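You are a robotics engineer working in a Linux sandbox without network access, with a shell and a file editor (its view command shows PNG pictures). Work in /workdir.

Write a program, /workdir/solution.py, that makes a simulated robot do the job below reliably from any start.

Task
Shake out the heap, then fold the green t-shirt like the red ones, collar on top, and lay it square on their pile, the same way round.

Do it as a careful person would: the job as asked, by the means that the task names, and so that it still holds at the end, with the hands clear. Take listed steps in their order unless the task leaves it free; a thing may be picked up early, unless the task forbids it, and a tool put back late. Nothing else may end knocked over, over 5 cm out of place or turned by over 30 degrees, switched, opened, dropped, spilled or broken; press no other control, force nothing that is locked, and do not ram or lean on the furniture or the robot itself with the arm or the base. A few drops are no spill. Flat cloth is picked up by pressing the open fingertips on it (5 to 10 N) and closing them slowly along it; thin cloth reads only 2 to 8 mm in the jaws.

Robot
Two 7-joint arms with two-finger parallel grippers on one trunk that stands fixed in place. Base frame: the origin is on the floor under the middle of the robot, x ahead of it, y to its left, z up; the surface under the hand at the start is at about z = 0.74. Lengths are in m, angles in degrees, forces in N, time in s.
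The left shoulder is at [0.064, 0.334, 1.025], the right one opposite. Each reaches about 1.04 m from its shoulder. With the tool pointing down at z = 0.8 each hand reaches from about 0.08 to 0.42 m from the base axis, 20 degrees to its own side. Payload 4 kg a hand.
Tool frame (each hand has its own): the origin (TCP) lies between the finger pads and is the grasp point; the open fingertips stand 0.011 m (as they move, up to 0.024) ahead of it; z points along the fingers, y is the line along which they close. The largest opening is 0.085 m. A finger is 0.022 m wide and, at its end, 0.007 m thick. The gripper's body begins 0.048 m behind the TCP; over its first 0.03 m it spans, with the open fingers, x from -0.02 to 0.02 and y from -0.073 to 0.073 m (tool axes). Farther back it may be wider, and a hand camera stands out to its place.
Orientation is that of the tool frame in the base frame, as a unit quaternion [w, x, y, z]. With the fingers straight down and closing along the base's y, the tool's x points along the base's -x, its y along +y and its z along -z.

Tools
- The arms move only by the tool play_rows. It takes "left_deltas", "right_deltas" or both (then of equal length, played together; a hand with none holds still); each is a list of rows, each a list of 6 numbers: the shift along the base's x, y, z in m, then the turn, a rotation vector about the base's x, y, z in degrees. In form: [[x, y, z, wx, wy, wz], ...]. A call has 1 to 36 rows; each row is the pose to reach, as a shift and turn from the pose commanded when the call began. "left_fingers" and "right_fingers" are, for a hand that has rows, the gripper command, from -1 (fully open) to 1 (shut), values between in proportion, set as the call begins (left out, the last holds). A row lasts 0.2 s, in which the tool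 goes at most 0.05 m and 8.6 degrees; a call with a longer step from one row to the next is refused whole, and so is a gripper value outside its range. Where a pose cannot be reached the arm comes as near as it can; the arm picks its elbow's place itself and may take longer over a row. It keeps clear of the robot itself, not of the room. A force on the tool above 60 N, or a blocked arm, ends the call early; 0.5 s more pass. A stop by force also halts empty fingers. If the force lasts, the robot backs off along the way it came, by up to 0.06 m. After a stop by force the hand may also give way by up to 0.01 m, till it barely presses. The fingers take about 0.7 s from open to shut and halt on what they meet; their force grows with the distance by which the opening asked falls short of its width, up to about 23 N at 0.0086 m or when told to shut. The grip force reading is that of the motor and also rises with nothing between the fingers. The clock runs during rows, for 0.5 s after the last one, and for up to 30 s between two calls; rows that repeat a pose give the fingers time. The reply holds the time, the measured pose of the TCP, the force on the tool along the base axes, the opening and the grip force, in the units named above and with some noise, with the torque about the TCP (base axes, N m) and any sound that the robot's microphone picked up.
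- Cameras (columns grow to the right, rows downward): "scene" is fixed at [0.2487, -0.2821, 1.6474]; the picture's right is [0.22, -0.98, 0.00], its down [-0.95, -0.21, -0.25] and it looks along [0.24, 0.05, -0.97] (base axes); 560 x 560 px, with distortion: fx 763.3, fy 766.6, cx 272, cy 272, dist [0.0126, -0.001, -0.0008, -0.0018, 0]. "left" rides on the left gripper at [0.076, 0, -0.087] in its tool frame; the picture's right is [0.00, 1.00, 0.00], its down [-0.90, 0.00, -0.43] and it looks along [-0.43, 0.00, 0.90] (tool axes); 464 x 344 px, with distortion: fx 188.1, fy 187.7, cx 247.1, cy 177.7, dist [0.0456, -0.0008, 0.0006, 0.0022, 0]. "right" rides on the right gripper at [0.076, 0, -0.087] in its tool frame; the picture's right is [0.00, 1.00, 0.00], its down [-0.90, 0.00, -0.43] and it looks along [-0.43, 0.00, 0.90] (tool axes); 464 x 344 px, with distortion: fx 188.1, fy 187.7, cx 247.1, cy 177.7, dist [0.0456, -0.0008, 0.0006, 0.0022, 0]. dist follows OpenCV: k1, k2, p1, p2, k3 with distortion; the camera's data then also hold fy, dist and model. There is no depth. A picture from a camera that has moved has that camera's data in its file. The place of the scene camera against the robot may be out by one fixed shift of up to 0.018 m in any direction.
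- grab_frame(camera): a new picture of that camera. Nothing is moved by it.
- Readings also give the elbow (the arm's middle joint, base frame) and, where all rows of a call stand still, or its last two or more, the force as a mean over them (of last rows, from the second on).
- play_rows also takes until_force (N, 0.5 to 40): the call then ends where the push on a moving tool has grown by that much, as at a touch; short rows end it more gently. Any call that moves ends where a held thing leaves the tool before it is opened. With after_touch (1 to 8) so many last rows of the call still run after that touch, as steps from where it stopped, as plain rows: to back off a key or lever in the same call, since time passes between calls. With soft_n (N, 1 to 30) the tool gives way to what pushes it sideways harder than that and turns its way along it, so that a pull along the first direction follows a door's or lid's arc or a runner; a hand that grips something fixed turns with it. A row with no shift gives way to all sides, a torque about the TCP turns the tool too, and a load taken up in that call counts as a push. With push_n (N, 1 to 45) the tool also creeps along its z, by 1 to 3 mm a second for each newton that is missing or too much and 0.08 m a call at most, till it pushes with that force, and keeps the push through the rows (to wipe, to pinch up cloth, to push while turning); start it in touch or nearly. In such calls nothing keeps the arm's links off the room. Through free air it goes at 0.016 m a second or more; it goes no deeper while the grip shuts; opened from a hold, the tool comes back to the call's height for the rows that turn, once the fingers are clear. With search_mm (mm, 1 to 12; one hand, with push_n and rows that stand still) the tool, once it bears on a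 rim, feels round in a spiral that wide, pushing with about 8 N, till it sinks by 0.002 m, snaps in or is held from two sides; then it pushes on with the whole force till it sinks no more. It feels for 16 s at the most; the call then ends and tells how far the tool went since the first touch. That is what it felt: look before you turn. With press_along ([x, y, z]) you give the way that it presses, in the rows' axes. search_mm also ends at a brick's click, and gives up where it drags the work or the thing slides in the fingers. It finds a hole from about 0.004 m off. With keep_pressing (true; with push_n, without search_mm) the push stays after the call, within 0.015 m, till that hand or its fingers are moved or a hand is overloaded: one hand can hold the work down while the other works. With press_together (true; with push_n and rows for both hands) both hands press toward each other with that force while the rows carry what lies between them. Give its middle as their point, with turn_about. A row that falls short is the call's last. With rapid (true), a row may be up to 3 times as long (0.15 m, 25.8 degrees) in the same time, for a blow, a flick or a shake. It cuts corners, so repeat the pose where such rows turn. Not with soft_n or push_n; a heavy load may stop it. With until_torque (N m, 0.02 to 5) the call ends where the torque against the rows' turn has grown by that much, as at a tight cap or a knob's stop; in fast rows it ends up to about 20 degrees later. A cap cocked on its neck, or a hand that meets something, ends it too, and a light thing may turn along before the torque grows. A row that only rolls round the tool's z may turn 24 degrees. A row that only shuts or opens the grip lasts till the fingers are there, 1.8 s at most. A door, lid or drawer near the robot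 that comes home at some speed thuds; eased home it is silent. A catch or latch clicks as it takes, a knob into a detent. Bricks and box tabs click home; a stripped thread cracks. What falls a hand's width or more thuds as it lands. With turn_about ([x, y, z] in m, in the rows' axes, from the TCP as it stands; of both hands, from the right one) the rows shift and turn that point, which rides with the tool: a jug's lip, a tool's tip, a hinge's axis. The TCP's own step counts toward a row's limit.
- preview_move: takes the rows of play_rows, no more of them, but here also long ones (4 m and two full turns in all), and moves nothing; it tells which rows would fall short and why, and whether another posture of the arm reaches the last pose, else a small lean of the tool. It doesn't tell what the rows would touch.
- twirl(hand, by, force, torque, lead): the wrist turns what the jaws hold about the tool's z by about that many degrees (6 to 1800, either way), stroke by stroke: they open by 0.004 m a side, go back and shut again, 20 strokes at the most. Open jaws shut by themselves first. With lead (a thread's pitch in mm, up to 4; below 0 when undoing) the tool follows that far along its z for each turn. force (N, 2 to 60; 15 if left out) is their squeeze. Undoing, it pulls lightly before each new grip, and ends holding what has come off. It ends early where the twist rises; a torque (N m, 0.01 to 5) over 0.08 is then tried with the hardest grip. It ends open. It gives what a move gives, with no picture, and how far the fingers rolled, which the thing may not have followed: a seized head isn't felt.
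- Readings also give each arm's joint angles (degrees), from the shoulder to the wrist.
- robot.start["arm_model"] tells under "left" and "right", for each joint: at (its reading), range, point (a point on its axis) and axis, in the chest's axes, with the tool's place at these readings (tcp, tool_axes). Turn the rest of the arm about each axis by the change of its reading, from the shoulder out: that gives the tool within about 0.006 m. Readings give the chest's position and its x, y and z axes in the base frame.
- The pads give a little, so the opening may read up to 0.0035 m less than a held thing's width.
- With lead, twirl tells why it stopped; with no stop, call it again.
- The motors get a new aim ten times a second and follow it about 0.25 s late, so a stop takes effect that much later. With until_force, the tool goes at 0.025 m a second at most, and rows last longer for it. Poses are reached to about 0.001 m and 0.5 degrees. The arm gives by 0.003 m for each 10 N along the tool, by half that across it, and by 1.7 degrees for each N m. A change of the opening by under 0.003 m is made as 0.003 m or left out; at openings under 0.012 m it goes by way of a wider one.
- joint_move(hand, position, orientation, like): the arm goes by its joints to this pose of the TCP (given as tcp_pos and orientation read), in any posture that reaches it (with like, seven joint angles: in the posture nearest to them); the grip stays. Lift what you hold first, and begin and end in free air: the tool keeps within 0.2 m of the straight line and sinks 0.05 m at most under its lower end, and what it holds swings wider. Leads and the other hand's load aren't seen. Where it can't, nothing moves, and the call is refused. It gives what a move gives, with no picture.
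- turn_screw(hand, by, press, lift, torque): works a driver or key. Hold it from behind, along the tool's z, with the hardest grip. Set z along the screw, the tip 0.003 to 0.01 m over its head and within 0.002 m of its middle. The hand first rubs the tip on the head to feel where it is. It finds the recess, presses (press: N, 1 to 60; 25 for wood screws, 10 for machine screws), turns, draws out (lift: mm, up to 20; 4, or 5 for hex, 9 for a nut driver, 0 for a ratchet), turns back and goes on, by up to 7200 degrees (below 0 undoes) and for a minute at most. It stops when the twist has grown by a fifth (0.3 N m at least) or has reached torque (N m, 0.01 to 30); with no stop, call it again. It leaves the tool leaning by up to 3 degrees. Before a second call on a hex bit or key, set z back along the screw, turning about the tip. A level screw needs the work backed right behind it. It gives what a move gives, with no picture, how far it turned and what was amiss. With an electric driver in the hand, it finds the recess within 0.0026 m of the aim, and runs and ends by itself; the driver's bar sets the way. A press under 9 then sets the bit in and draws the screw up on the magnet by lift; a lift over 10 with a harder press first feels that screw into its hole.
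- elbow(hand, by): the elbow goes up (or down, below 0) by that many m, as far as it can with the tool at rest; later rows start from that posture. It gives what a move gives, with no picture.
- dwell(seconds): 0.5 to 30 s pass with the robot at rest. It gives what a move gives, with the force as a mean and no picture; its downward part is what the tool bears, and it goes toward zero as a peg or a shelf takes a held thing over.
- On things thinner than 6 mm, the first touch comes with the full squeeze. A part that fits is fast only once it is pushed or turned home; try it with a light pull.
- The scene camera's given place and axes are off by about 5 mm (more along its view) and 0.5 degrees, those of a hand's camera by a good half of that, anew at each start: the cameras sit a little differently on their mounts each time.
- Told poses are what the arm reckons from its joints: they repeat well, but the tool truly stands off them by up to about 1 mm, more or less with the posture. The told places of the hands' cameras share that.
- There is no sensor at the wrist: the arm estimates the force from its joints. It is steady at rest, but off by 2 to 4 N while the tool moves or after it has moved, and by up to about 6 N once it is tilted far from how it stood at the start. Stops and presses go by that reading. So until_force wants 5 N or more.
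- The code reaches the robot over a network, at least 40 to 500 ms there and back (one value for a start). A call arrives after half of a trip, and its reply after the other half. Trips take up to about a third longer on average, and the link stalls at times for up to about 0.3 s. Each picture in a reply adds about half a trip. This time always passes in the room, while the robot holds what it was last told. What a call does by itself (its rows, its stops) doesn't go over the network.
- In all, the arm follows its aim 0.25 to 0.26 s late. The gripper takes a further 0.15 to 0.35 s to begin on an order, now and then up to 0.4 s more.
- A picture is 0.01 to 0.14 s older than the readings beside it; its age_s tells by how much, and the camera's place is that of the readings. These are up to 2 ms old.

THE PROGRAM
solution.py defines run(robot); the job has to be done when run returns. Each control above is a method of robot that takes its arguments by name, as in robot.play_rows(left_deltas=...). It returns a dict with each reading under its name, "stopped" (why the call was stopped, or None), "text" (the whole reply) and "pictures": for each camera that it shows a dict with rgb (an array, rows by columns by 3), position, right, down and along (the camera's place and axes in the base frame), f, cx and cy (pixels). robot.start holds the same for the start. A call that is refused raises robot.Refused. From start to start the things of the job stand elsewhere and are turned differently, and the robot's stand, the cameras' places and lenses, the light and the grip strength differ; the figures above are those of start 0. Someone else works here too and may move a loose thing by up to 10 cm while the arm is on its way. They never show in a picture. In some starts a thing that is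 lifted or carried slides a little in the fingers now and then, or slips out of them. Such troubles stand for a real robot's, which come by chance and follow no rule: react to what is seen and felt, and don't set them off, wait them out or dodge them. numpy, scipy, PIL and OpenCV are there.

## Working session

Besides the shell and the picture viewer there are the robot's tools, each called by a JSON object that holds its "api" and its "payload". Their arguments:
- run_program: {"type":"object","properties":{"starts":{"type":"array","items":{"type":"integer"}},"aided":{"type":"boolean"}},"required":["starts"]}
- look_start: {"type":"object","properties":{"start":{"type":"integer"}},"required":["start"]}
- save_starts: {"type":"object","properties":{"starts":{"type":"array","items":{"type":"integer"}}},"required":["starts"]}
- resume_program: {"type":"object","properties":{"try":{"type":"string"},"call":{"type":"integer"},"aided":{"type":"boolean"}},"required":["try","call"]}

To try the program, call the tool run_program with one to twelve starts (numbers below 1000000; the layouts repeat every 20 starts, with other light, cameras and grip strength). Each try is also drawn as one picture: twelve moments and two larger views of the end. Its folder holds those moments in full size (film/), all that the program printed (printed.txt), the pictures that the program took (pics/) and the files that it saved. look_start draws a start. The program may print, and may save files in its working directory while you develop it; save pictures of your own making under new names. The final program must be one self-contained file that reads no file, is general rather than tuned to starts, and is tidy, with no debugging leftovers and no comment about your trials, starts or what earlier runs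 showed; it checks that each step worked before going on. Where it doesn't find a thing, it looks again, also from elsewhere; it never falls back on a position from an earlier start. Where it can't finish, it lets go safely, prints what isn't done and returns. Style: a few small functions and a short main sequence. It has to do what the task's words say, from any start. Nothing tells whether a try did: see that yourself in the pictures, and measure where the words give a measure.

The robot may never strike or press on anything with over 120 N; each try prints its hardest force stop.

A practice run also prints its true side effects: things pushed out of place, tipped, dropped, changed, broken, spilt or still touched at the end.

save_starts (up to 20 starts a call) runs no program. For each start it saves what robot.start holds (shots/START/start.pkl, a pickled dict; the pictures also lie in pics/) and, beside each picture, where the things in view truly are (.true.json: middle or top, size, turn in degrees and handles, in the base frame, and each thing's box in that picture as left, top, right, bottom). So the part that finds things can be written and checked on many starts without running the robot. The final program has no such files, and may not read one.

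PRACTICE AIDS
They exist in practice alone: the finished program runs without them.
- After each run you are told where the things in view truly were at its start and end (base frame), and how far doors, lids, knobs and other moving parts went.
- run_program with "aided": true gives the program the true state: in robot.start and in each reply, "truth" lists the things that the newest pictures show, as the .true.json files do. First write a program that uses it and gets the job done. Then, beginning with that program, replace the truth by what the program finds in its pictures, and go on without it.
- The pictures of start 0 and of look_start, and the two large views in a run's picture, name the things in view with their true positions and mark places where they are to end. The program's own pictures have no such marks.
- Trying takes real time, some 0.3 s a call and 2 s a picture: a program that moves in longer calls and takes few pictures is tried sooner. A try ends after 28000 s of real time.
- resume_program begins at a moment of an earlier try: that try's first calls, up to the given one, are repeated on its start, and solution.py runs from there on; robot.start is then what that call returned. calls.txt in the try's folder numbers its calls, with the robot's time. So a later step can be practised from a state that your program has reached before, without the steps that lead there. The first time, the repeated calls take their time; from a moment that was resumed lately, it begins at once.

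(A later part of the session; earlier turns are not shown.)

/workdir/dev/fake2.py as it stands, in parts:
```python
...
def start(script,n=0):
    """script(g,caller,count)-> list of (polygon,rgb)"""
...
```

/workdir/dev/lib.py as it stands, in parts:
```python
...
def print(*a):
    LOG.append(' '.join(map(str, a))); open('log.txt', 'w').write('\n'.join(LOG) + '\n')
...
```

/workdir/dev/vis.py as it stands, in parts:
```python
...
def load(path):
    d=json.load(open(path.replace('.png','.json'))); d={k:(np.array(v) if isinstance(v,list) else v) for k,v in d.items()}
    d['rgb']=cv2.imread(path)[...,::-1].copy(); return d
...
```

{"api": "run_program", "payload": {"starts": [0,1,2,3,4,5,6,7,8,9,10,11], "aided": true}}

```text
start 0: the program ran to its end; ended at 228 s after 97 calls; force stops 0; side effects: none; picture: runs/011_start0/film.png
truly, at the start (base frame, m): green t-shirt middle [0.492, -0.402, 0.77], its own corners (two of the hem, then the upper outer ends) [[0.562, -0.394, 0.742], [0.507, -0.401, 0.741], [0.455, -0.301, 0.741], [0.551, -0.478, 0.741]], the middle of its top edge [0.405, -0.376, 0.744], 20% lying open; folded red t-shirt middle [0.497, -0.013, 0.771], turned -83.0 degrees; folded red t-shirt middle [0.509, -0.004, 0.75], turned -86.0 degrees
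truly, at the end (base frame, m): green t-shirt middle [0.572, -0.457, 0.753], its own corners (two of the hem, then the upper outer ends) [[0.455, -0.537, 0.743], [0.593, -0.672, 0.748], [0.564, -0.392, 0.764], [0.662, -0.255, 0.748]], the middle of its top edge [0.61, -0.304, 0.747], 39% lying open; label feeder middle [0.451, 0.26, 0.777], turned -90.0 degrees; folded red t-shirt middle [0.497, -0.013, 0.771], turned -83.0 degrees; folded red t-shirt middle [0.509, -0.004, 0.75], turned -86.0 degrees
truly, parts that move: red mailer right inner wall turns from 90 (shut) to 0 (open) degrees: 0 at the start, 0 to 0 on the way, 0 at the end; red mailer right wall top turns from 90 (shut) to 0 (open) degrees: 0 at the start, 0 to 0 on the way, 0 at the end

start 1: the program ran to its end; ended at 194 s after 78 calls; force stops 0; side effects: none; picture: runs/011_start1/film.png
truly, at the start (base frame, m): green t-shirt middle [0.491, -0.403, 0.77], its own corners (two of the hem, then the upper outer ends) [[0.562, -0.395, 0.742], [0.507, -0.401, 0.741], [0.455, -0.301, 0.741], [0.551, -0.478, 0.741]], the middle of its top edge [0.405, -0.376, 0.744], 20% lying open; folded red t-shirt middle [0.429, 0.011, 0.771], turned -70.0 degrees; folded red t-shirt middle [0.437, 0.021, 0.75], turned -73.0 degrees; address label middle [0.408, 0.26, 0.815], turned -90.0 degrees; label feeder middle [0.451, 0.26, 0.777], turned -90.0 degrees
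truly, at the end (base frame, m): green t-shirt middle [0.539, -0.636, 0.756], its own corners (two of the hem, then the upper outer ends) [[0.449, -0.717, 0.754], [0.542, -0.877, 0.744], [0.532, -0.587, 0.748], [0.497, -0.523, 0.741]], the middle of its top edge [0.555, -0.455, 0.753], 40% lying open; folded red t-shirt middle [0.429, 0.011, 0.771], turned -70.0 degrees; label feeder middle [0.451, 0.26, 0.777], turned -90.0 degrees; folded red t-shirt middle [0.437, 0.021, 0.75], turned -73.0 degrees
truly, parts that move: red mailer right inner wall turns from 90 (shut) to 0 (open) degrees: 0 at the start, 0 to 0 on the way, 0 at the end; red mailer right wall top turns from 90 (shut) to 0 (open) degrees: 0 at the start, 0 to 0 on the way, 0 at the end

start 2: the program ran to its end; ended at 206 s after 89 calls; force stops 0; side effects: none; picture: runs/011_start2/film.png
truly, at the start (base frame, m): green t-shirt middle [0.559, -0.327, 0.77], its own corners (two of the hem, then the upper outer ends) [[0.488, -0.335, 0.742], [0.543, -0.329, 0.741], [0.595, -0.429, 0.741], [0.499, -0.252, 0.741]], the middle of its top edge [0.645, -0.354, 0.744], 20% lying open; folded red t-shirt middle [0.489, 0.053, 0.771], turned -90.0 degrees; folded red t-shirt middle [0.499, 0.055, 0.75], turned -93.0 degrees; address label middle [0.458, 0.31, 0.815], turned -90.0 degrees; label feeder middle [0.501, 0.31, 0.777], turned -90.0 degrees; shirt basket middle [0.844, 0.08, 0.782], turned -83.0 degrees
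truly, at the end (base frame, m): green t-shirt middle [0.53, -0.64, 0.754], its own corners (two of the hem, then the upper outer ends) [[0.533, -0.893, 0.753], [0.59, -0.633, 0.742], [0.623, -0.456, 0.766], [0.6, -0.655, 0.763]], the middle of its top edge [0.452, -0.497, 0.759], 36% lying open; folded red t-shirt middle [0.489, 0.053, 0.771], turned -90.0 degrees; folded red t-shirt middle [0.499, 0.055, 0.75], turned -93.0 degrees

start 3: the program ran to its end; ended at 155 s after 61 calls; force stops 0; side effects: none; picture: runs/011_start3/film.png
truly, at the start (base frame, m): green t-shirt middle [0.491, -0.303, 0.77], its own corners (two of the hem, then the upper outer ends) [[0.562, -0.295, 0.742], [0.507, -0.301, 0.741], [0.455, -0.201, 0.741], [0.551, -0.378, 0.741]], the middle of its top edge [0.405, -0.276, 0.744], 20% lying open; folded red t-shirt middle [0.46, 0.074, 0.771], turned -97.0 degrees; folded red t-shirt middle [0.47, 0.071, 0.75], turned -99.0 degrees
truly, at the end (base frame, m): green t-shirt middle [0.524, -0.484, 0.747], its own corners (two of the hem, then the upper outer ends) [[0.65, -0.266, 0.745], [0.783, -0.531, 0.749], [0.525, -0.675, 0.742], [0.351, -0.36, 0.741]], the middle of its top edge [0.439, -0.531, 0.747], 80% lying open

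start 4: the program ran to its end; ended at 219 s after 94 calls; force stops 0; side effects: none; picture: runs/011_start4/film.png
truly, at the start (base frame, m): green t-shirt middle [0.609, -0.427, 0.77], its own corners (two of the hem, then the upper outer ends) [[0.538, -0.435, 0.742], [0.593, -0.429, 0.741], [0.645, -0.529, 0.741], [0.549, -0.352, 0.741]], the middle of its top edge [0.695, -0.454, 0.744], 20% lying open; folded red t-shirt middle [0.58, -0.047, 0.771], turned -62.0 degrees; folded red t-shirt middle [0.586, -0.043, 0.75], turned -64.0 degrees; address label middle [0.508, 0.21, 0.815], turned -90.0 degrees; label feeder middle [0.551, 0.21, 0.777], turned -90.0 degrees
truly, at the end (base frame, m): green t-shirt middle [0.55, -0.493, 0.754], its own corners (two of the hem, then the upper outer ends) [[0.644, -0.246, 0.75], [0.492, -0.371, 0.752], [0.529, -0.698, 0.742], [0.436, -0.424, 0.741]], the middle of its top edge [0.5, -0.637, 0.751], 41% lying open; address label middle [0.508, 0.21, 0.815], turned -90.0 degrees; label feeder middle [0.551, 0.21, 0.777], turned -90.0 degrees; folded red t-shirt middle [0.58, -0.047, 0.771], turned -62.0 degrees; folded red t-shirt middle [0.586, -0.043, 0.75], turned -64.0 degrees
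truly, parts that move: red mailer right inner wall turns from 90 (shut) to 0 (open) degrees: 0 at the start, 0 to 0 on the way, 0 at the end; red mailer right wall top turns from 90 (shut) to 0 (open) degrees: 0 at the start, 0 to 0 on the way, 0 at the end; red mailer right front ear turns from 90 (shut) to 0 (open) degrees: -0 at the start, -0 to -0 on the way, -0 at the end; red mailer right outer wall turns from 90 (shut) to 0 (open) degrees: -0 at the start, -0 to -0 on the way, -0 at the end

start 5: the program ran to its end; ended at 214 s after 97 calls; force stops 0; side effects: none; picture: runs/011_start5/film.png
truly, at the start (base frame, m): green t-shirt middle [0.559, -0.277, 0.77], its own corners (two of the hem, then the upper outer ends) [[0.488, -0.285, 0.742], [0.543, -0.279, 0.741], [0.595, -0.379, 0.741], [0.499, -0.202, 0.741]], the middle of its top edge [0.645, -0.304, 0.744], 20% lying open; folded red t-shirt middle [0.485, 0.101, 0.771], turned -75.0 degrees; folded red t-shirt middle [0.495, 0.113, 0.75], turned -78.0 degrees; address label middle [0.458, 0.36, 0.815], turned -90.0 degrees
truly, at the end (base frame, m): green t-shirt middle [0.548, -0.508, 0.75], its own corners (two of the hem, then the upper outer ends) [[0.564, -0.745, 0.764], [0.413, -0.518, 0.764], [0.656, -0.259, 0.747], [0.416, -0.637, 0.742]], the middle of its top edge [0.492, -0.395, 0.742], 45% lying open; folded red t-shirt middle [0.485, 0.101, 0.771], turned -75.0 degrees; folded red t-shirt middle [0.495, 0.113, 0.75], turned -78.0 degrees

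start 6: the program ran to its end; ended at 225 s after 93 calls; force stops 0; side effects: none; picture: runs/011_start6/film.png
truly, at the start (base frame, m): green t-shirt middle [0.609, -0.277, 0.77], its own corners (two of the hem, then the upper outer ends) [[0.538, -0.285, 0.742], [0.593, -0.279, 0.741], [0.645, -0.379, 0.741], [0.549, -0.202, 0.741]], the middle of its top edge [0.695, -0.304, 0.744], 20% lying open; folded red t-shirt middle [0.493, 0.029, 0.771], turned -65.0 degrees; folded red t-shirt middle [0.5, 0.035, 0.75], turned -68.0 degrees
truly, at the end (base frame, m): green t-shirt middle [0.54, -0.501, 0.749], its own corners (two of the hem, then the upper outer ends) [[0.353, -0.651, 0.751], [0.38, -0.376, 0.742], [0.639, -0.268, 0.752], [0.586, -0.732, 0.755]], the middle of its top edge [0.661, -0.499, 0.746], 70% lying open; folded red t-shirt middle [0.493, 0.029, 0.771], turned -65.0 degrees; folded red t-shirt middle [0.5, 0.035, 0.75], turned -68.0 degrees; address label middle [0.508, 0.36, 0.815], turned -90.0 degrees; label feeder middle [0.551, 0.36, 0.777], turned -90.0 degrees

start 7: the program ran to its end; ended at 196 s after 84 calls; force stops 0; side effects: none; picture: runs/011_start7/film.png
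truly, at the start (base frame, m): green t-shirt middle [0.491, -0.403, 0.77], its own corners (two of the hem, then the upper outer ends) [[0.562, -0.395, 0.742], [0.507, -0.401, 0.741], [0.455, -0.301, 0.741], [0.551, -0.478, 0.741]], the middle of its top edge [0.405, -0.376, 0.744], 20% lying open; folded red t-shirt middle [0.408, 0.059, 0.771], turned -96.0 degrees; address label middle [0.408, 0.26, 0.815], turned -90.0 degrees; label feeder middle [0.451, 0.26, 0.777], turned -90.0 degrees
truly, at the end (base frame, m): green t-shirt middle [0.521, -0.484, 0.747], its own corners (two of the hem, then the upper outer ends) [[0.773, -0.542, 0.743], [0.667, -0.261, 0.742], [0.33, -0.312, 0.741], [0.507, -0.704, 0.741]], the middle of its top edge [0.389, -0.534, 0.742], 85% lying open
truly, parts that move: red mailer right inner wall turns from 90 (shut) to 0 (open) degrees: 0 at the start, 0 to 0 on the way, 0 at the end; red mailer right wall top turns from 90 (shut) to 0 (open) degrees: 0 at the start, 0 to 0 on the way, 0 at the end

start 8: the program ran to its end; ended at 188 s after 79 calls; force stops 0; side effects: none; picture: runs/011_start8/film.png
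truly, at the start (base frame, m): green t-shirt middle [0.492, -0.302, 0.77], its own corners (two of the hem, then the upper outer ends) [[0.562, -0.294, 0.742], [0.507, -0.301, 0.741], [0.455, -0.201, 0.741], [0.551, -0.378, 0.741]], the middle of its top edge [0.405, -0.276, 0.744], 20% lying open; folded red t-shirt middle [0.435, 0.06, 0.771], turned -100.0 degrees; folded red t-shirt middle [0.445, 0.057, 0.75], turned -102.0 degrees; address label middle [0.408, 0.36, 0.815], turned -90.0 degrees
truly, at the end (base frame, m): green t-shirt middle [0.521, -0.473, 0.747], its own corners (two of the hem, then the upper outer ends) [[0.44, -0.686, 0.752], [0.317, -0.414, 0.765], [0.517, -0.265, 0.743], [0.691, -0.625, 0.741]], the middle of its top edge [0.694, -0.389, 0.745], 81% lying open; folded red t-shirt middle [0.435, 0.06, 0.771], turned -100.0 degrees; folded red t-shirt middle [0.445, 0.057, 0.75], turned -102.0 degrees; address label middle [0.408, 0.36, 0.815], turned -90.0 degrees; label feeder middle [0.451, 0.36, 0.777], turned -90.0 degrees

start 9: the program ran to its end; ended at 193 s after 72 calls; force stops 0; side effects: none; picture: runs/011_start9/film.png
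truly, at the start (base frame, m): green t-shirt middle [0.509, -0.377, 0.77], its own corners (two of the hem, then the upper outer ends) [[0.438, -0.385, 0.742], [0.493, -0.379, 0.741], [0.545, -0.479, 0.741], [0.449, -0.302, 0.741]], the middle of its top edge [0.595, -0.404, 0.744], 20% lying open; folded red t-shirt middle [0.377, -0.014, 0.771], turned -65.0 degrees; folded red t-shirt middle [0.385, -0.008, 0.75], turned -68.0 degrees; shirt basket middle [0.801, -0.035, 0.782], turned -76.0 degrees; label feeder middle [0.451, 0.26, 0.777], turned -90.0 degrees
truly, at the end (base frame, m): green t-shirt middle [0.535, -0.502, 0.746], its own corners (two of the hem, then the upper outer ends) [[0.806, -0.556, 0.753], [0.67, -0.286, 0.742], [0.358, -0.336, 0.751], [0.546, -0.694, 0.753]], the middle of its top edge [0.373, -0.569, 0.742], 87% lying open; folded red t-shirt middle [0.377, -0.014, 0.771], turned -65.0 degrees; label feeder middle [0.451, 0.26, 0.777], turned -90.0 degrees; folded red t-shirt middle [0.385, -0.008, 0.75], turned -68.0 degrees
truly, parts that move: red mailer right inner wall turns from 90 (shut) to 0 (open) degrees: 0 at the start, 0 to 0 on the way, 0 at the end; red mailer right wall top turns from 90 (shut) to 0 (open) degrees: 0 at the start, 0 to 0 on the way, 0 at the end

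start 10: the program ran to its end; ended at 187 s after 74 calls; force stops 0; side effects: none; picture: runs/011_start10/film.png
truly, at the start (base frame, m): green t-shirt middle [0.509, -0.377, 0.77], its own corners (two of the hem, then the upper outer ends) [[0.438, -0.385, 0.742], [0.493, -0.379, 0.741], [0.545, -0.479, 0.741], [0.449, -0.302, 0.741]], the middle of its top edge [0.595, -0.404, 0.744], 20% lying open; folded red t-shirt middle [0.465, -0.105, 0.771], turned -99.0 degrees; folded red t-shirt middle [0.475, -0.108, 0.75], turned -102.0 degrees; address label middle [0.408, 0.26, 0.815], turned -90.0 degrees; label feeder middle [0.451, 0.26, 0.777], turned -90.0 degrees
truly, at the end (base frame, m): green t-shirt middle [0.523, -0.491, 0.747], its own corners (two of the hem, then the upper outer ends) [[0.296, -0.428, 0.742], [0.43, -0.688, 0.742], [0.664, -0.605, 0.741], [0.529, -0.331, 0.746]], the middle of its top edge [0.692, -0.416, 0.742], 82% lying open; label feeder middle [0.451, 0.26, 0.777], turned -90.0 degrees; folded red t-shirt middle [0.465, -0.105, 0.771], turned -99.0 degrees; folded red t-shirt middle [0.475, -0.108, 0.75], turned -102.0 degrees
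truly, parts that move: red mailer right inner wall turns from 90 (shut) to 0 (open) degrees: 0 at the start, 0 to 0 on the way, 0 at the end; red mailer right wall top turns from 90 (shut) to 0 (open) degrees: 0 at the start, 0 to 0 on the way, 0 at the end

start 11: the program ran to its end; ended at 184 s after 81 calls; force stops 0; side effects: none; picture: runs/011_start11/film.png
truly, at the start (base frame, m): green t-shirt middle [0.492, -0.402, 0.77], its own corners (two of the hem, then the upper outer ends) [[0.562, -0.394, 0.742], [0.507, -0.401, 0.741], [0.455, -0.301, 0.741], [0.551, -0.478, 0.741]], the middle of its top edge [0.405, -0.376, 0.744], 20% lying open; folded red t-shirt middle [0.419, -0.084, 0.771], turned -69.0 degrees; folded red t-shirt middle [0.427, -0.076, 0.75], turned -72.0 degrees; address label middle [0.408, 0.26, 0.815], turned -90.0 degrees; label feeder middle [0.451, 0.26, 0.777], turned -90.0 degrees; shirt basket middle [0.83, 0.048, 0.782], turned -91.0 degrees
truly, at the end (base frame, m): green t-shirt middle [0.513, -0.493, 0.748], its own corners (two of the hem, then the upper outer ends) [[0.291, -0.427, 0.742], [0.42, -0.682, 0.742], [0.668, -0.594, 0.741], [0.508, -0.311, 0.741]], the middle of its top edge [0.666, -0.401, 0.742], 76% lying open; label feeder middle [0.451, 0.26, 0.777], turned -90.0 degrees; folded red t-shirt middle [0.419, -0.084, 0.771], turned -69.0 degrees; folded red t-shirt middle [0.427, -0.076, 0.75], turned -72.0 degrees
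truly, parts that move: red mailer right inner wall turns from 90 (shut) to 0 (open) degrees: 0 at the start, 0 to 0 on the way, 0 at the end; red mailer right wall top turns from 90 (shut) to 0 (open) degrees: 0 at the start, 0 to 0 on the way, 0 at the end
```

```bash
cd /workdir; for n in 0 1 2 3 4 5 6 7 8 9 10 11; do echo "== $n"; grep "^fit\|^strip\|^beyond\|^bundle\|MISHAP\|^end" runs/011_start$n/log.txt | cut -c1-110; done; COLS=0 python dev/tv.py 0.55 011 0,1,2,3,4,5 survey strip
```

```text
== 0
fit m0.16 o0.02 a0.025 top 0.01 hem 0.00 up 0 placed 0 [ 0.312 -0.418] 54
strip 0.40737263414603436
strip 0.4111433861560181
fit m0.35 o0.05 a0.072 top 0.92 hem 0.00 up 1 placed 0 [ 0.46  -0.363] 311
MISHAP an arm fell short
fit m0.24 o0.08 a0.048 top 0.00 hem 0.65 up 0 placed 0 [ 0.913 -0.184] 216
fit m0.27 o0.05 a0.073 top 0.00 hem 0.55 up 0 placed 0 [ 0.735 -0.364] 206
strip 0.45232055225206597
strip 0.41117879851027495
fit m0.22 o0.00 a0.051 top 0.34 hem 0.00 up 0 placed 0 [ 0.482 -0.288] 303
== 1
fit m0.16 o0.03 a0.025 top 0.00 hem 0.00 up 0 placed 0 [ 0.32  -0.423] 55
strip 0.43837441518331505
fit m0.48 o0.03 a0.094 top 0.00 hem 0.88 up 1 placed 0 [ 0.771 -0.517] 173
fit m0.44 o0.00 a0.110 top 0.96 hem 0.18 up 1 placed 0 [ 0.682 -0.4  ] 208
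MISHAP an arm fell short
fit m0.23 o0.01 a0.054 top 0.75 hem 0.00 up 0 placed 0 [ 0.762 -0.353] 202
strip 0.4044266546786671
strip 0.4136012705602507
fit m0.25 o0.03 a0.054 top 0.46 hem 0.00 up 0 placed 0 [ 0.447 -0.626] 349
== 2
fit m0.16 o0.02 a0.027 top 0.00 hem 0.01 up 0 placed 0 [ 0.529 -0.668] 98
strip 0.45125931172534123
fit m0.53 o0.02 a0.096 top 0.00 hem 0.92 up 0 placed 0 [ 0.757 -0.509] 175
fit m0.42 o0.01 a0.111 top 0.00 hem 0.81 up 1 placed 0 [ 0.717 -0.391] 206
fit m0.42 o0.01 a0.115 top 0.89 hem 0.14 up 1 placed 0 [ 0.679 -0.398] 210
fit m0.38 o0.00 a0.103 top 0.00 hem 0.47 up 0 placed 0 [ 0.319 -0.607] 29
strip 0.43296922060282594
strip 0.40678557848380337
fit m0.28 o0.15 a0.048 top 0.00 hem 0.52 up 0 placed 0 [ 0.871 -0.582] 186
== 3
fit m0.14 o0.02 a0.027 top 0.08 hem 0.00 up 0 placed 0 [ 0.646 -0.375] 201
strip 0.41524506663886557
fit m0.50 o0.03 a0.092 top 0.00 hem 0.92 up 0 placed 0 [ 0.767 -0.499] 174
fit m0.45 o0.01 a0.114 top 0.01 hem 0.92 up 1 placed 0 [ 0.736 -0.394] 204
fit m0.45 o0.00 a0.112 top 0.95 hem 0.20 up 1 placed 0 [ 0.679 -0.434] 203
MISHAP an arm fell short
MISHAP end an arm fell short
== 4
fit m0.16 o0.01 a0.027 top 0.01 hem 0.00 up 0 placed 0 [ 0.783 -0.396] 237
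strip 0.4104075969071176
fit m0.21 o0.07 a0.046 top 0.00 hem 0.00 up 0 placed 0 [ 0.449 -0.656] 79
strip 0.3381108900006389
strip 0.29903579984872175
fit m0.20 o0.01 a0.041 top 0.00 hem 0.00 up 0 placed 0 [ 0.649 -0.967] 93
strip 0.4370895633933878
fit m0.24 o0.01 a0.071 top 0.36 hem 0.00 up 0 placed 0 [ 0.413 -0.605] 37
strip 0.4220300842448063
fit m0.25 o0.11 a0.055 top 0.00 hem 0.57 up 0 placed 0 [ 0.791 -0.669] 130
== 5
fit m0.16 o0.01 a0.028 top 0.00 hem 0.01 up 0 placed 0 [ 0.546 -0.61 ] 101
strip 0.47111098169690957
strip 0.4314784115261906
fit m0.51 o0.01 a0.091 top 0.93 hem 0.00 up 1 placed 0 [ 0.429 -0.364] 314
fit m0.53 o0.00 a0.119 top 0.22 hem 0.91 up 1 placed 1 [ 0.333 -0.578] 20
fit m0.39 o0.01 a0.107 top 0.02 hem 0.67 up 0 placed 0 [ 0.74  -0.401] 203
fit m0.38 o0.02 a0.117 top 0.54 hem 0.22 up 0 placed 0 [ 0.662 -0.354] 216
strip 0.45678175463985854
fit m0.31 o0.12 a0.063 top 0.83 hem 0.00 up 0 placed 0 [ 0.48  -0.379] 324
== 6
fit m0.17 o0.01 a0.029 top 0.00 hem 0.05 up 0 placed 0 [ 0.287 -0.384] 8
strip 0.41719441995757933
fit m0.37 o0.02 a0.089 top 0.00 hem 0.58 up 1 placed 0 [ 0.758 -0.475] 179
MISHAP the cloth is not in the fingers
fit m0.40 o0.02 a0.090 top 0.00 hem 0.56 up 1 placed 0 [ 0.757 -0.474] 179
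MISHAP the cloth is not in the fingers
fit m0.17 o0.02 a0.031 top 0.00 hem 0.02 up 0 placed 0 [ 0.891 -0.294] 161
strip 0.3739976947452634
strip 0.43788570964777235
MISHAP the cloth is not in the fingers
fit m0.22 o0.05 a0.056 top 0.24 hem 0.00 up 0 placed 0 [ 0.501 -0.423] 252
strip 0.45308840581907917
fit m0.42 o0.02 a0.098 top 0.00 hem 0.54 up 0 placed 0 [ 0.766 -0.52 ] 175
== 7
fit m0.16 o0.02 a0.026 top 0.01 hem 0.00 up 0 placed 0 [ 0.321 -0.421] 54
strip 0.3404196583241506
strip 0.42097693176349155
MISHAP the cloth is not in the fingers
fit m0.25 o0.01 a0.057 top 0.00 hem 0.00 up 0 placed 0 [ 0.28  -0.764] 30
strip 0.45556812288945736
MISHAP the cloth is not in the fingers
fit m0.30 o0.02 a0.063 top 0.00 hem 0.01 up 0 placed 0 [ 0.285 -0.729] 29
strip 0.4663832408631303
fit m0.45 o0.02 a0.090 top 0.89 hem 0.00 up 1 placed 0 [ 0.428 -0.6  ] 35
MISHAP an arm fell short
MISHAP end an arm fell short
== 8
fit m0.15 o0.02 a0.027 top 0.12 hem 0.00 up 0 placed 0 [ 0.656 -0.347] 211
strip 0.3337582894787892
strip 0.41552326801246753
fit m0.23 o0.01 a0.054 top 0.00 hem 0.00 up 1 placed 0 [ 0.28 -0.76] 26
strip 0.44445536150856935
fit m0.46 o0.03 a0.090 top 0.82 hem 0.00 up 1 placed 0 [ 0.422 -0.621] 35
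fit m0.68 o0.00 a0.128 top 0.66 hem 0.94 up 1 placed 1 [ 0.346 -0.561] 22
fit m0.48 o0.01 a0.120 top 0.05 hem 0.88 up 0 placed 0 [ 0.731 -0.375] 206
== 9
fit m0.15 o0.01 a0.026 top 0.00 hem 0.00 up 0 placed 0 [ 0.681 -0.334] 239
strip 0.38906280000469073
strip 0.4276798299847347
fit m0.31 o0.04 a0.057 top 0.00 hem 0.46 up 0 placed 0 [ 0.818 -0.651] 133
strip 0.4758796599837214
fit m0.37 o0.07 a0.082 top 0.84 hem 0.00 up 0 placed 0 [ 0.462 -0.342] 312
fit m0.65 o0.01 a0.125 top 0.30 hem 0.97 up 1 placed 1 [ 0.357 -0.607] 27
== 10
fit m0.17 o0.01 a0.028 top 0.23 hem 0.00 up 0 placed 0 [ 0.608 -0.509] 80
strip 0.46121992857314115
MISHAP the cloth is not in the fingers
fit m0.40 o0.02 a0.053 top 0.88 hem 0.00 up 0 placed 0 [ 0.427 -0.636] 356
strip 0.4679555380291744
MISHAP the cloth is not in the fingers
fit m0.39 o0.02 a0.054 top 0.82 hem 0.00 up 0 placed 0 [ 0.421 -0.635] 359
strip 0.4687766361597485
fit m0.50 o0.04 a0.097 top 0.00 hem 0.91 up 0 placed 0 [ 0.765 -0.506] 178
fit m0.48 o0.02 a0.122 top 0.91 hem 0.32 up 1 placed 0 [ 0.705 -0.406] 205
== 11
fit m0.16 o0.04 a0.026 top 0.01 hem 0.00 up 0 placed 0 [ 0.318 -0.414] 53
strip 0.44409245451281504
fit m0.46 o0.04 a0.081 top 0.89 hem 0.00 up 0 placed 0 [ 0.446 -0.627] 40
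MISHAP an arm fell short
fit m0.25 o0.05 a0.052 top 0.00 hem 0.45 up 0 placed 0 [ 0.33  -0.457] 363
strip 0.446574993766377
fit m0.45 o0.04 a0.094 top 0.00 hem 0.91 up 0 placed 0 [ 0.785 -0.495] 179
fit m0.43 o0.01 a0.116 top 0.01 hem 0.89 up 1 placed 0 [ 0.731 -0.393] 205
fit m0.41 o0.01 a0.111 top 0.00 hem 0.80 up 1 placed 0 [ 0.733 -0.387] 206
```

View /tmp/a.png

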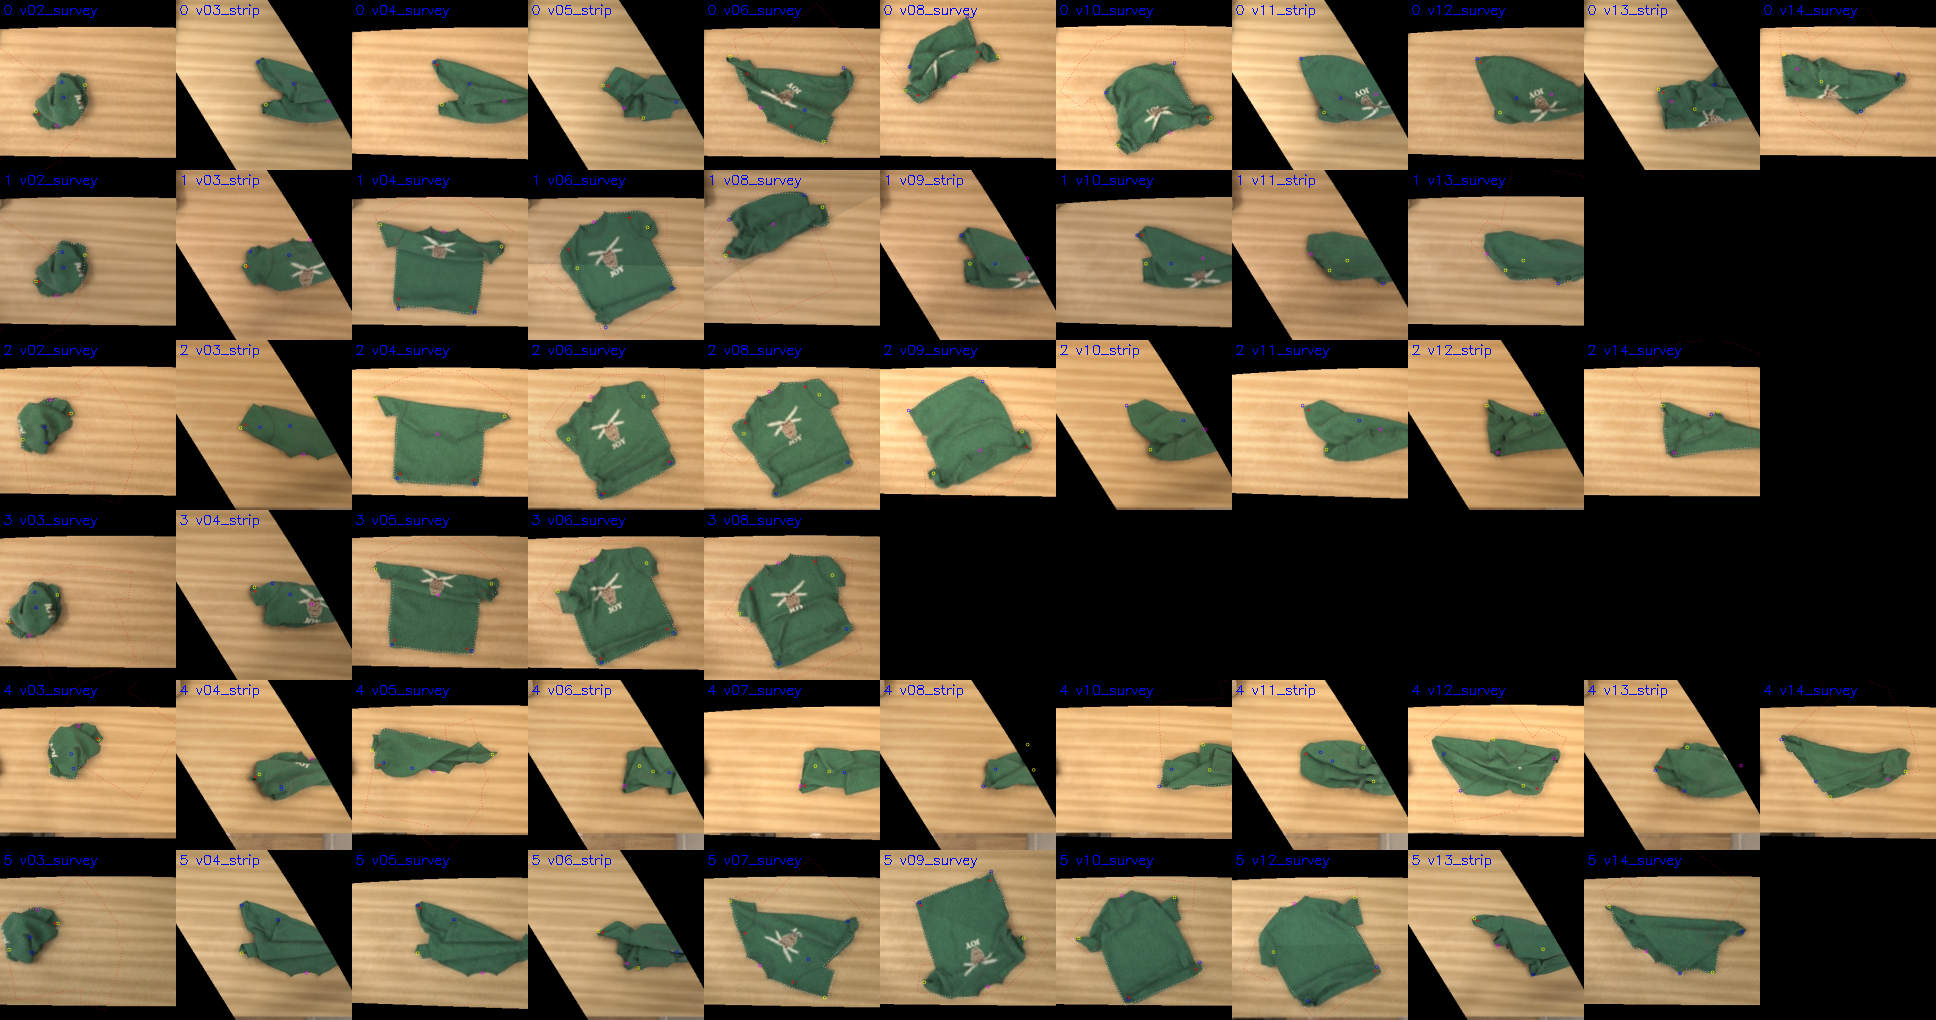

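```bash
cd /workdir; COLS=0 python dev/tv.py 0.55 011 6,7,8,9,10,11 survey strip; for n in 0 1 3 7 11; do echo == $n; grep -B3 -A2 "MISHAP an arm" runs/011_start$n/log.txt | cut -c1-330; done
```

```text
== 0
pressed t=82.2 real=685 | l [0.593, -0.327, 0.009, 94.0, 2.0, -35.0] gap 0.0370 F [-0.3, 0.7, 1.9] | r [0.403, -0.488, 0.002, 221.0, 0.0, -0.0] gap 0.0360 F [0.2, 1.7, 0.5]
shut t=87.9 real=774 | l [0.593, -0.329, 0.009, 93.0, 2.0, -35.0] gap 0.0040 F [-1.5, 2.3, 7.4] | r [0.403, -0.488, 0.003, 221.0, 0.0, -0.0] gap 0.0040 F [0.6, 1.2, 7.8]
  move ['left', 'right'] speed 1.0 miss 0.395 None [[62.4, 48.3, 31.2, 50.4, -31.7, 44.7, -23.1], [-30.9, 35.0, -18.6, 66.9, 10.5, 59.4, 127.5]] 
MISHAP an arm fell short
mishap t=108.9 real=997 | l [0.602, -0.316, 0.292, 168.0, 28.0, -31.0] gap 0.0036 F [0.8, 1.4, -1.5] | r [0.678, -0.55, 0.263, 294.0, 20.0, -5.0] gap 0.0036 F [0.4, 0.0, -0.5]
view v07_survey.png t=114.8
== 1
pressed t=99.3 real=761 | l [0.572, -0.317, 0.005, 118.0, 11.0, -21.0] gap 0.0367 F [1.1, 0.5, 0.7] | r [0.689, -0.538, 0.001, 118.0, -0.0, 0.0] gap 0.0359 F [-1.0, -0.7, 2.5]
shut t=105.0 real=866 | l [0.572, -0.318, 0.006, 118.0, 11.0, -21.0] gap 0.0032 F [0.3, 0.9, 6.6] | r [0.689, -0.539, 0.002, 117.0, -0.0, -0.0] gap 0.0043 F [-2.1, -0.9, 6.9]
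  move ['left', 'right'] speed 1.0 miss 0.383 None [[34.0, 55.4, -53.3, 49.3, 61.3, 52.3, -13.6], [-6.6, 34.7, 27.6, 68.2, -23.4, 61.4, -29.9]] 
MISHAP an arm fell short
mishap t=122.3 real=1080 | l [0.594, -0.319, 0.282, 115.0, 28.0, -31.0] gap 0.0027 F [2.5, 2.7, -2.2] | r [0.679, -0.55, 0.264, 115.0, 20.0, -4.0] gap 0.0041 F [-0.1, 0.9, -1.8]
view v07_survey.png t=128.3
== 3
pressed t=126.2 real=946 | l [0.576, -0.342, 0.006, 112.0, 10.0, -26.0] gap 0.0355 F [-0.8, 0.7, 1.6] | r [0.674, -0.573, 0.002, 113.0, 0.0, 0.0] gap 0.0365 F [-0.2, -0.7, 2.0]
shut t=131.8 real=1005 | l [0.577, -0.343, 0.007, 112.0, 11.0, -27.0] gap 0.0040 F [-2.3, 2.3, 6.9] | r [0.675, -0.573, 0.003, 113.0, 0.0, -0.0] gap 0.0040 F [-0.7, -0.6, 7.0]
  move ['left', 'right'] speed 1.0 miss 0.076 None [[61.8, 72.8, -26.9, 38.0, 31.0, 51.6, -15.1], [-4.8, 57.6, 65.4, 92.5, -56.1, 68.0, 19.1]] 
MISHAP an arm fell short
mishap t=152.5 real=1180 | l [0.35, -0.434, 0.014, 114.0, 7.0, -21.0] gap 0.0397 F [-1.1, 2.0, -2.3] | r [0.456, -0.656, 0.05, 116.0, 0.0, -0.0] gap 0.0397 F [-0.2, -0.3, -1.7]
  move ['left', 'right'] speed 1.0 miss 0.064 None [[61.6, 71.2, -27.0, 38.6, 30.8, 52.1, -15.2], [-3.9, 54.7, 68.5, 90.3, -52.9, 72.5, 17.2]] 
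== 7
pressed t=168.7 real=1342 | l [0.406, -0.464, 0.01, 123.0, 17.0, -26.0] gap 0.0363 F [-0.3, 0.1, 3.1] | r [0.548, -0.671, 0.001, 125.0, -0.0, 0.0] gap 0.0363 F [-0.5, 1.4, 3.8]
shut t=174.3 real=1395 | l [0.407, -0.464, 0.007, 124.0, 17.0, -26.0] gap 0.0040 F [1.2, 1.0, 6.6] | r [0.549, -0.67, 0.002, 125.0, 0.0, 0.0] gap 0.0053 F [1.2, 0.6, 5.5]
  move ['left', 'right'] speed 1.0 miss 0.075 None [[54.0, 83.9, -77.2, 38.3, 85.2, 66.4, -26.6], [-4.6, 58.2, 66.4, 92.4, -56.7, 68.6, 18.6]] 
MISHAP an arm fell short
mishap t=193.8 real=1519 | l [0.351, -0.434, 0.016, 113.0, 8.0, -21.0] gap 0.0400 F [0.8, -0.3, 0.9] | r [0.455, -0.658, 0.05, 115.0, 0.0, -0.0] gap 0.0403 F [0.6, -1.0, 0.5]
  move ['left', 'right'] speed 1.0 miss 0.065 None [[54.2, 82.8, -77.3, 37.8, 84.4, 67.5, -26.1], [-3.5, 55.2, 69.4, 90.5, -53.7, 72.7, 16.8]] 
== 11
pressed t=56.2 real=451 | l [0.41, -0.495, 0.008, 128.0, 24.0, -31.0] gap 0.0364 F [1.9, 1.1, 0.7] | r [0.57, -0.686, 0.002, 130.0, -0.0, -0.0] gap 0.0364 F [1.2, -0.9, 3.5]
shut t=61.7 real=528 | l [0.412, -0.496, 0.009, 128.0, 24.0, -31.0] gap 0.0040 F [3.4, 2.2, 6.9] | r [0.57, -0.688, 0.003, 130.0, -0.0, -0.0] gap 0.0048 F [0.6, -1.0, 7.8]
  move ['left', 'right'] speed 1.0 miss 0.375 None [[61.4, 48.0, 24.5, 51.5, -23.7, 42.6, 27.4], [-7.8, 34.2, 25.5, 68.9, -22.5, 60.5, -29.6]] 
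MISHAP an arm fell short
mishap t=78.2 real=700 | l [0.589, -0.322, 0.277, 113.0, 28.0, -31.0] gap 0.0036 F [2.6, 1.6, -2.5] | r [0.678, -0.55, 0.263, 116.0, 20.0, -4.0] gap 0.0040 F [-0.1, 1.5, -0.6]
view v06_survey.png t=83.1
```

View /tmp/a.png

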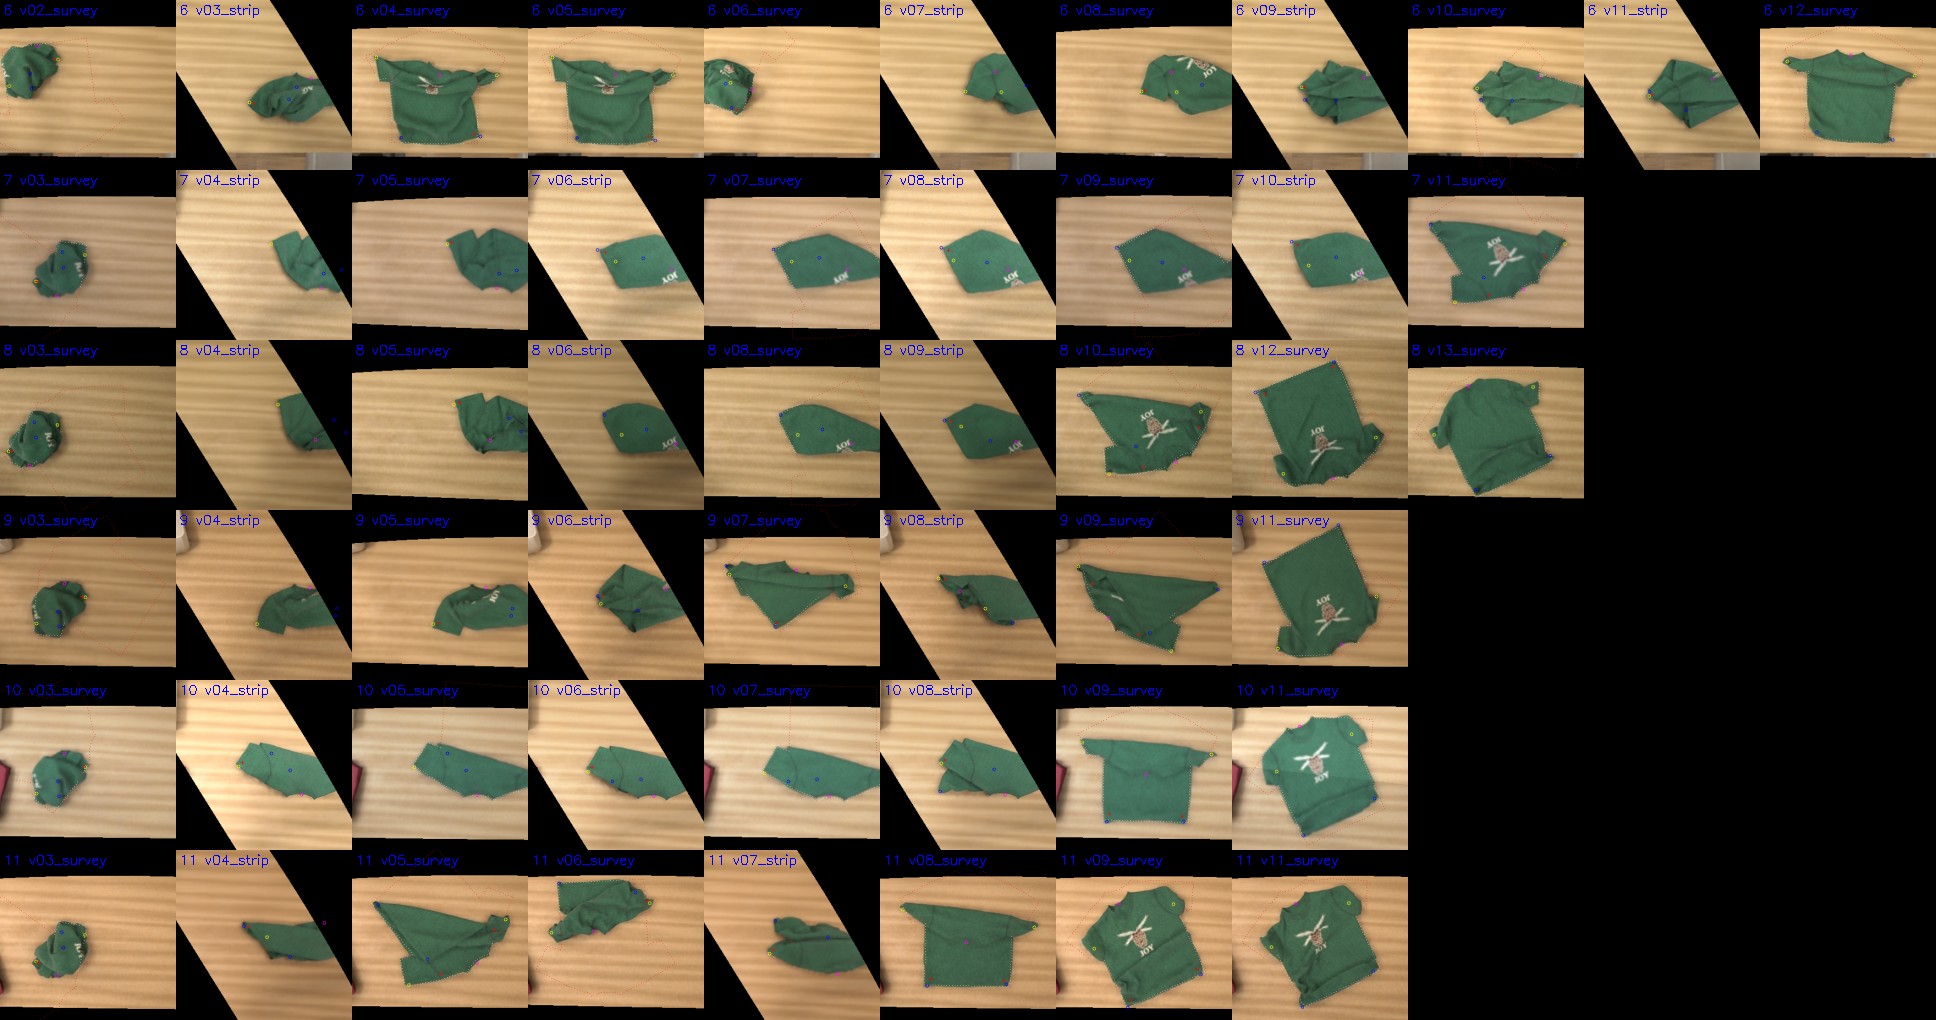

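```bash
cd /workdir; ls runs/011_start11 | head -50 | tr '\n' ' '; sed -n 20,36p runs/011_start11/calls.txt | cut -c1-260; cat runs/011_start11/printed.txt | head; cat dev/kin.py | head -60; python - <<'E'
import pickle
s=pickle.load(open('/workdir/shots/0/start.pkl','rb'))
for h in ('left','right'):
    m=s['arm_model'][h]
    print(h,[ (j['range']) for j in m['joints']] if 'joints' in m else m)
E
```

```text
calls.txt film film.png log.txt pics printed.txt raw01_pile.png raw02_pile.png raw03_survey.png raw04_strip.png raw05_survey.png raw06_survey.png raw07_strip.png raw08_survey.png raw09_survey.png raw10_survey.png raw11_survey.png solution.py v01_pile.png v02_pile.png v03_survey.png v04_strip.png v05_survey.png v06_survey.png v07_strip.png v08_survey.png v09_survey.png v10_survey.png v11_survey.png 20 37.6 s play_rows
21 42.8 s play_rows
22 45.7 s play_rows
23 47.0 s play_rows
24 48.0 s play_rows
25 49.9 s play_rows
26 49.9 s grab_frame
27 53.1 s play_rows
28 55.0 s play_rows
29 56.2 s play_rows
30 61.7 s play_rows
31 66.5 s play_rows
32 74.6 s play_rows
33 78.2 s play_rows
34 79.6 s play_rows
35 80.5 s play_rows
36 83.1 s play_rows
import numpy as np, pickle
from scipy.spatial.transform import Rotation as Rot
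from scipy.optimize import least_squares
from lib import ori
S=pickle.load(open('/workdir/shots/0/start.pkl','rb')); M=S['arm_model']; CH=np.array([0,0,1.025])
def fk(h,q,full=False):
    m=M[h]; R=np.eye(3); t=np.zeros(3); pts=[]; axs=[]
    for a,p,d in zip(np.array(m['axis']),np.array(m['point']),np.radians(np.array(q)-m['at'])):
        a=a/np.linalg.norm(a); pts.append(R@p+t+CH); axs.append(R@a)
        K=np.array([[0,-a[2],a[1]],[a[2],0,-a[0]],[-a[1],a[0],0]]); Q=np.eye(3)+np.sin(d)*K+(1-np.cos(d))*K@K
        t=t+R@(p-Q@p); R=R@Q
    P=R@m['tcp']+t+CH; O=R@np.array(m['tool_axes']).T
    return (P,O,np.array(pts),np.array(axs)) if full else (P,O)
def ik(h,p,R,q0,iters=60):
    q=np.array(q0,float); lo,hi=np.array(M[h]['range']).T; Rm=R.as_matrix()
    for i in range(iters):
        P,O,pts,axs=fk(h,q,True)
        e=np.r_[p-P,0.3*Rot.from_matrix(Rm@O.T).as_rotvec()]
        if np.linalg.norm(e)<3e-4: break
        J=np.vstack([np.cross(axs,P-pts).T,0.3*axs.T])
        act=np.ones(7,bool)
        for k in range(3):
            Ja=J*act; dq=np.degrees(Ja.T@np.linalg.solve(Ja@Ja.T+1e-4*np.eye(6),e))
            bad=((q>=hi-1e-6)&(dq>0))|((q<=lo+1e-6)&(dq<0))
            if not bad.any(): break
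            act&=~bad
        dq*=min(1,10/max(abs(dq).max(),1e-9)); q=np.clip(q+dq,lo,hi)
    return q,np.linalg.norm(e)
def follow(h,way,q0,verbose=True):
    q=np.array(q0,float); P,O=fk(h,q); cur=(P,Rot.from_matrix(O))
    for p,R in way:
        p=np.array(p,float); rv=(R*cur[1].inv()).as_rotvec(); n=max(1,int(max(np.linalg.norm(p-cur[0])/0.04,np.linalg.norm(rv)/0.14))+1); worst=0
        for k in range(1,n+1):
            q,e=ik(h,cur[0]+(p-cur[0])*k/n,Rot.from_rotvec(rv*k/n)*cur[1],q,15); worst=max(worst,e)
        cur=(p,R)
        if verbose: print(h,p,'err %.3f worst %.3f'%(e,worst),q.round(0),'elbow',fk(h,q,True)[2][3].round(2))
    return q
if __name__=='__main__':
    print(fk('left',[36.2, 22.7, -6.7, 39.8, 2.8, 117.4, 138.9]))
    for h in M:
        P,O,pts,axs=fk(h,M[h]['at'],True); print(np.linalg.norm(pts[3]-pts[1]),np.linalg.norm(pts[5]-pts[3]),np.linalg.norm(pts[5]-P))
    follow('right',[([.45,-.38,.76],ori(0)),([.45,-.38,1.0],ori(90)),([.45,-.38,1.1],ori(180)),([.5,-.35,1.45],ori(180,70,0)),([.55,-.35,1.55],ori(180,90,0))],S['right_joint angles'])
    follow('right',[([.45,-.38,.76],ori(0)),([.45,-.38,1.1],ori(0)),([.55,-.35,1.45],ori(0,70,0)),([.6,-.35,1.55],ori(0,90,0))],S['right_joint angles'])
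    follow('left',[([.45,0,1.1],ori(90)),([.45,0,1.1],ori(90,60,-90)),([.45,0.1,1.15],ori(90,110,-90)),([.45,-.35,.85],ori(90,80,-75))],S['left_joint angles'])
    follow('left',[([.45,0,1.1],ori(0)),([.4,0.1,1.1],ori(-40,65,-40)),([.4,0.1,1.1],ori(-60,65,-60))],S['left_joint angles'])
left {'at': [42.19, 38.99, -11.9, 40.17, 7.61, 101.33, 129.97], 'range': [[-175.0, 175.0], [-126.0, 126.0], [-175.0, 175.0], [2.0, 145.0], [-175.0, 175.0], [-117.0, 117.0], [-175.0, 175.0]], 'point': [[0.06, 0.33, -0.1284], [0.0636, 0.334, 0.0], [0.166, 0.2498, 0.1635], [0.2591, 0.157, 0.3279], [0.3855, -0.0035, 0.3697], [0.4522, -0.0831, 0.3906], [0.4521, -0.0833, 0.2231]], 'axis': [[0.0, 0.0, -1.0], [0.6716, 0.741, 0.0], [0.4662, -0.4225, 0.7773], [0.7759, 0.6174, -0.1298], [0.6304, -0.7509, 0.1968], [0.7659, 0.643, 0.0001], [0.0003, -0.0002, -1.0]], 'slides': [False, False, False, False, False, False, False], 'tcp': [0.4521, -0.0833, 0.0811], 'tool_axes': [[-1.0, -0.0009, -0.0003], [-0.0009, 1.0, -0.0002], [0.0003, -0.0002, -1.0]]}
right {'at': [-9.7, 15.83, 30.56, 95.85, -8.47, 70.71, -137.82], 'range': [[-175.0, 175.0], [-126.0, 126.0], [-175.0, 175.0], [2.0, 145.0], [-175.0, 175.0], [-117.0, 117.0], [-175.0, 175.0]], 'point': [[0.06, -0.33, -0.1284], [0.0591, -0.3353, 0.0], [0.1146, -0.3513, 0.2024], [0.1752, -0.356, 0.4039], [0.325, -0.483, 0.3339], [0.3992, -0.5499, 0.2987], [0.3992, -0.5496, 0.1313]], 'axis': [[0.0, 0.0, 1.0], [0.1685, 0.9857, 0.0], [-0.269, 0.046, -0.9621], [0.6273, 0.7663, -0.1387], [-0.6996, 0.6328, 0.3318], [0.6708, 0.7416, 0.0002], [0.0011, -0.0012, 1.0]], 'slides': [False, False, False, False, False, False, False], 'tcp': [0.399, -0.5494, -0.0108], 'tool_axes': [[-1.0, -0.0009, 0.0011], [-0.0009, 1.0, 0.0012], [-0.0011, 0.0012, -1.0]]}
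```

```bash
cd /workdir; R0=120 COLS=4 python - <<'E'
import cv2,numpy as np
fs=['011_start3/v06_survey.png','011_start10/v11_survey.png','011_start11/v09_survey.png','011_start8/v13_survey.png','011_start8/v12_survey.png','011_start9/v11_survey.png','011_start5/v09_survey.png','011_start2/v09_survey.png']
ims=[cv2.resize(cv2.imread('/workdir/runs/'+f)[120:430,285:605],None,fx=1.5,fy=1.5,interpolation=cv2.INTER_CUBIC) for f in fs]
cv2.imwrite('/tmp/a.png',np.vstack([np.hstack(ims[:4]),np.hstack(ims[4:])]))
E
```

```text
(no output)
```

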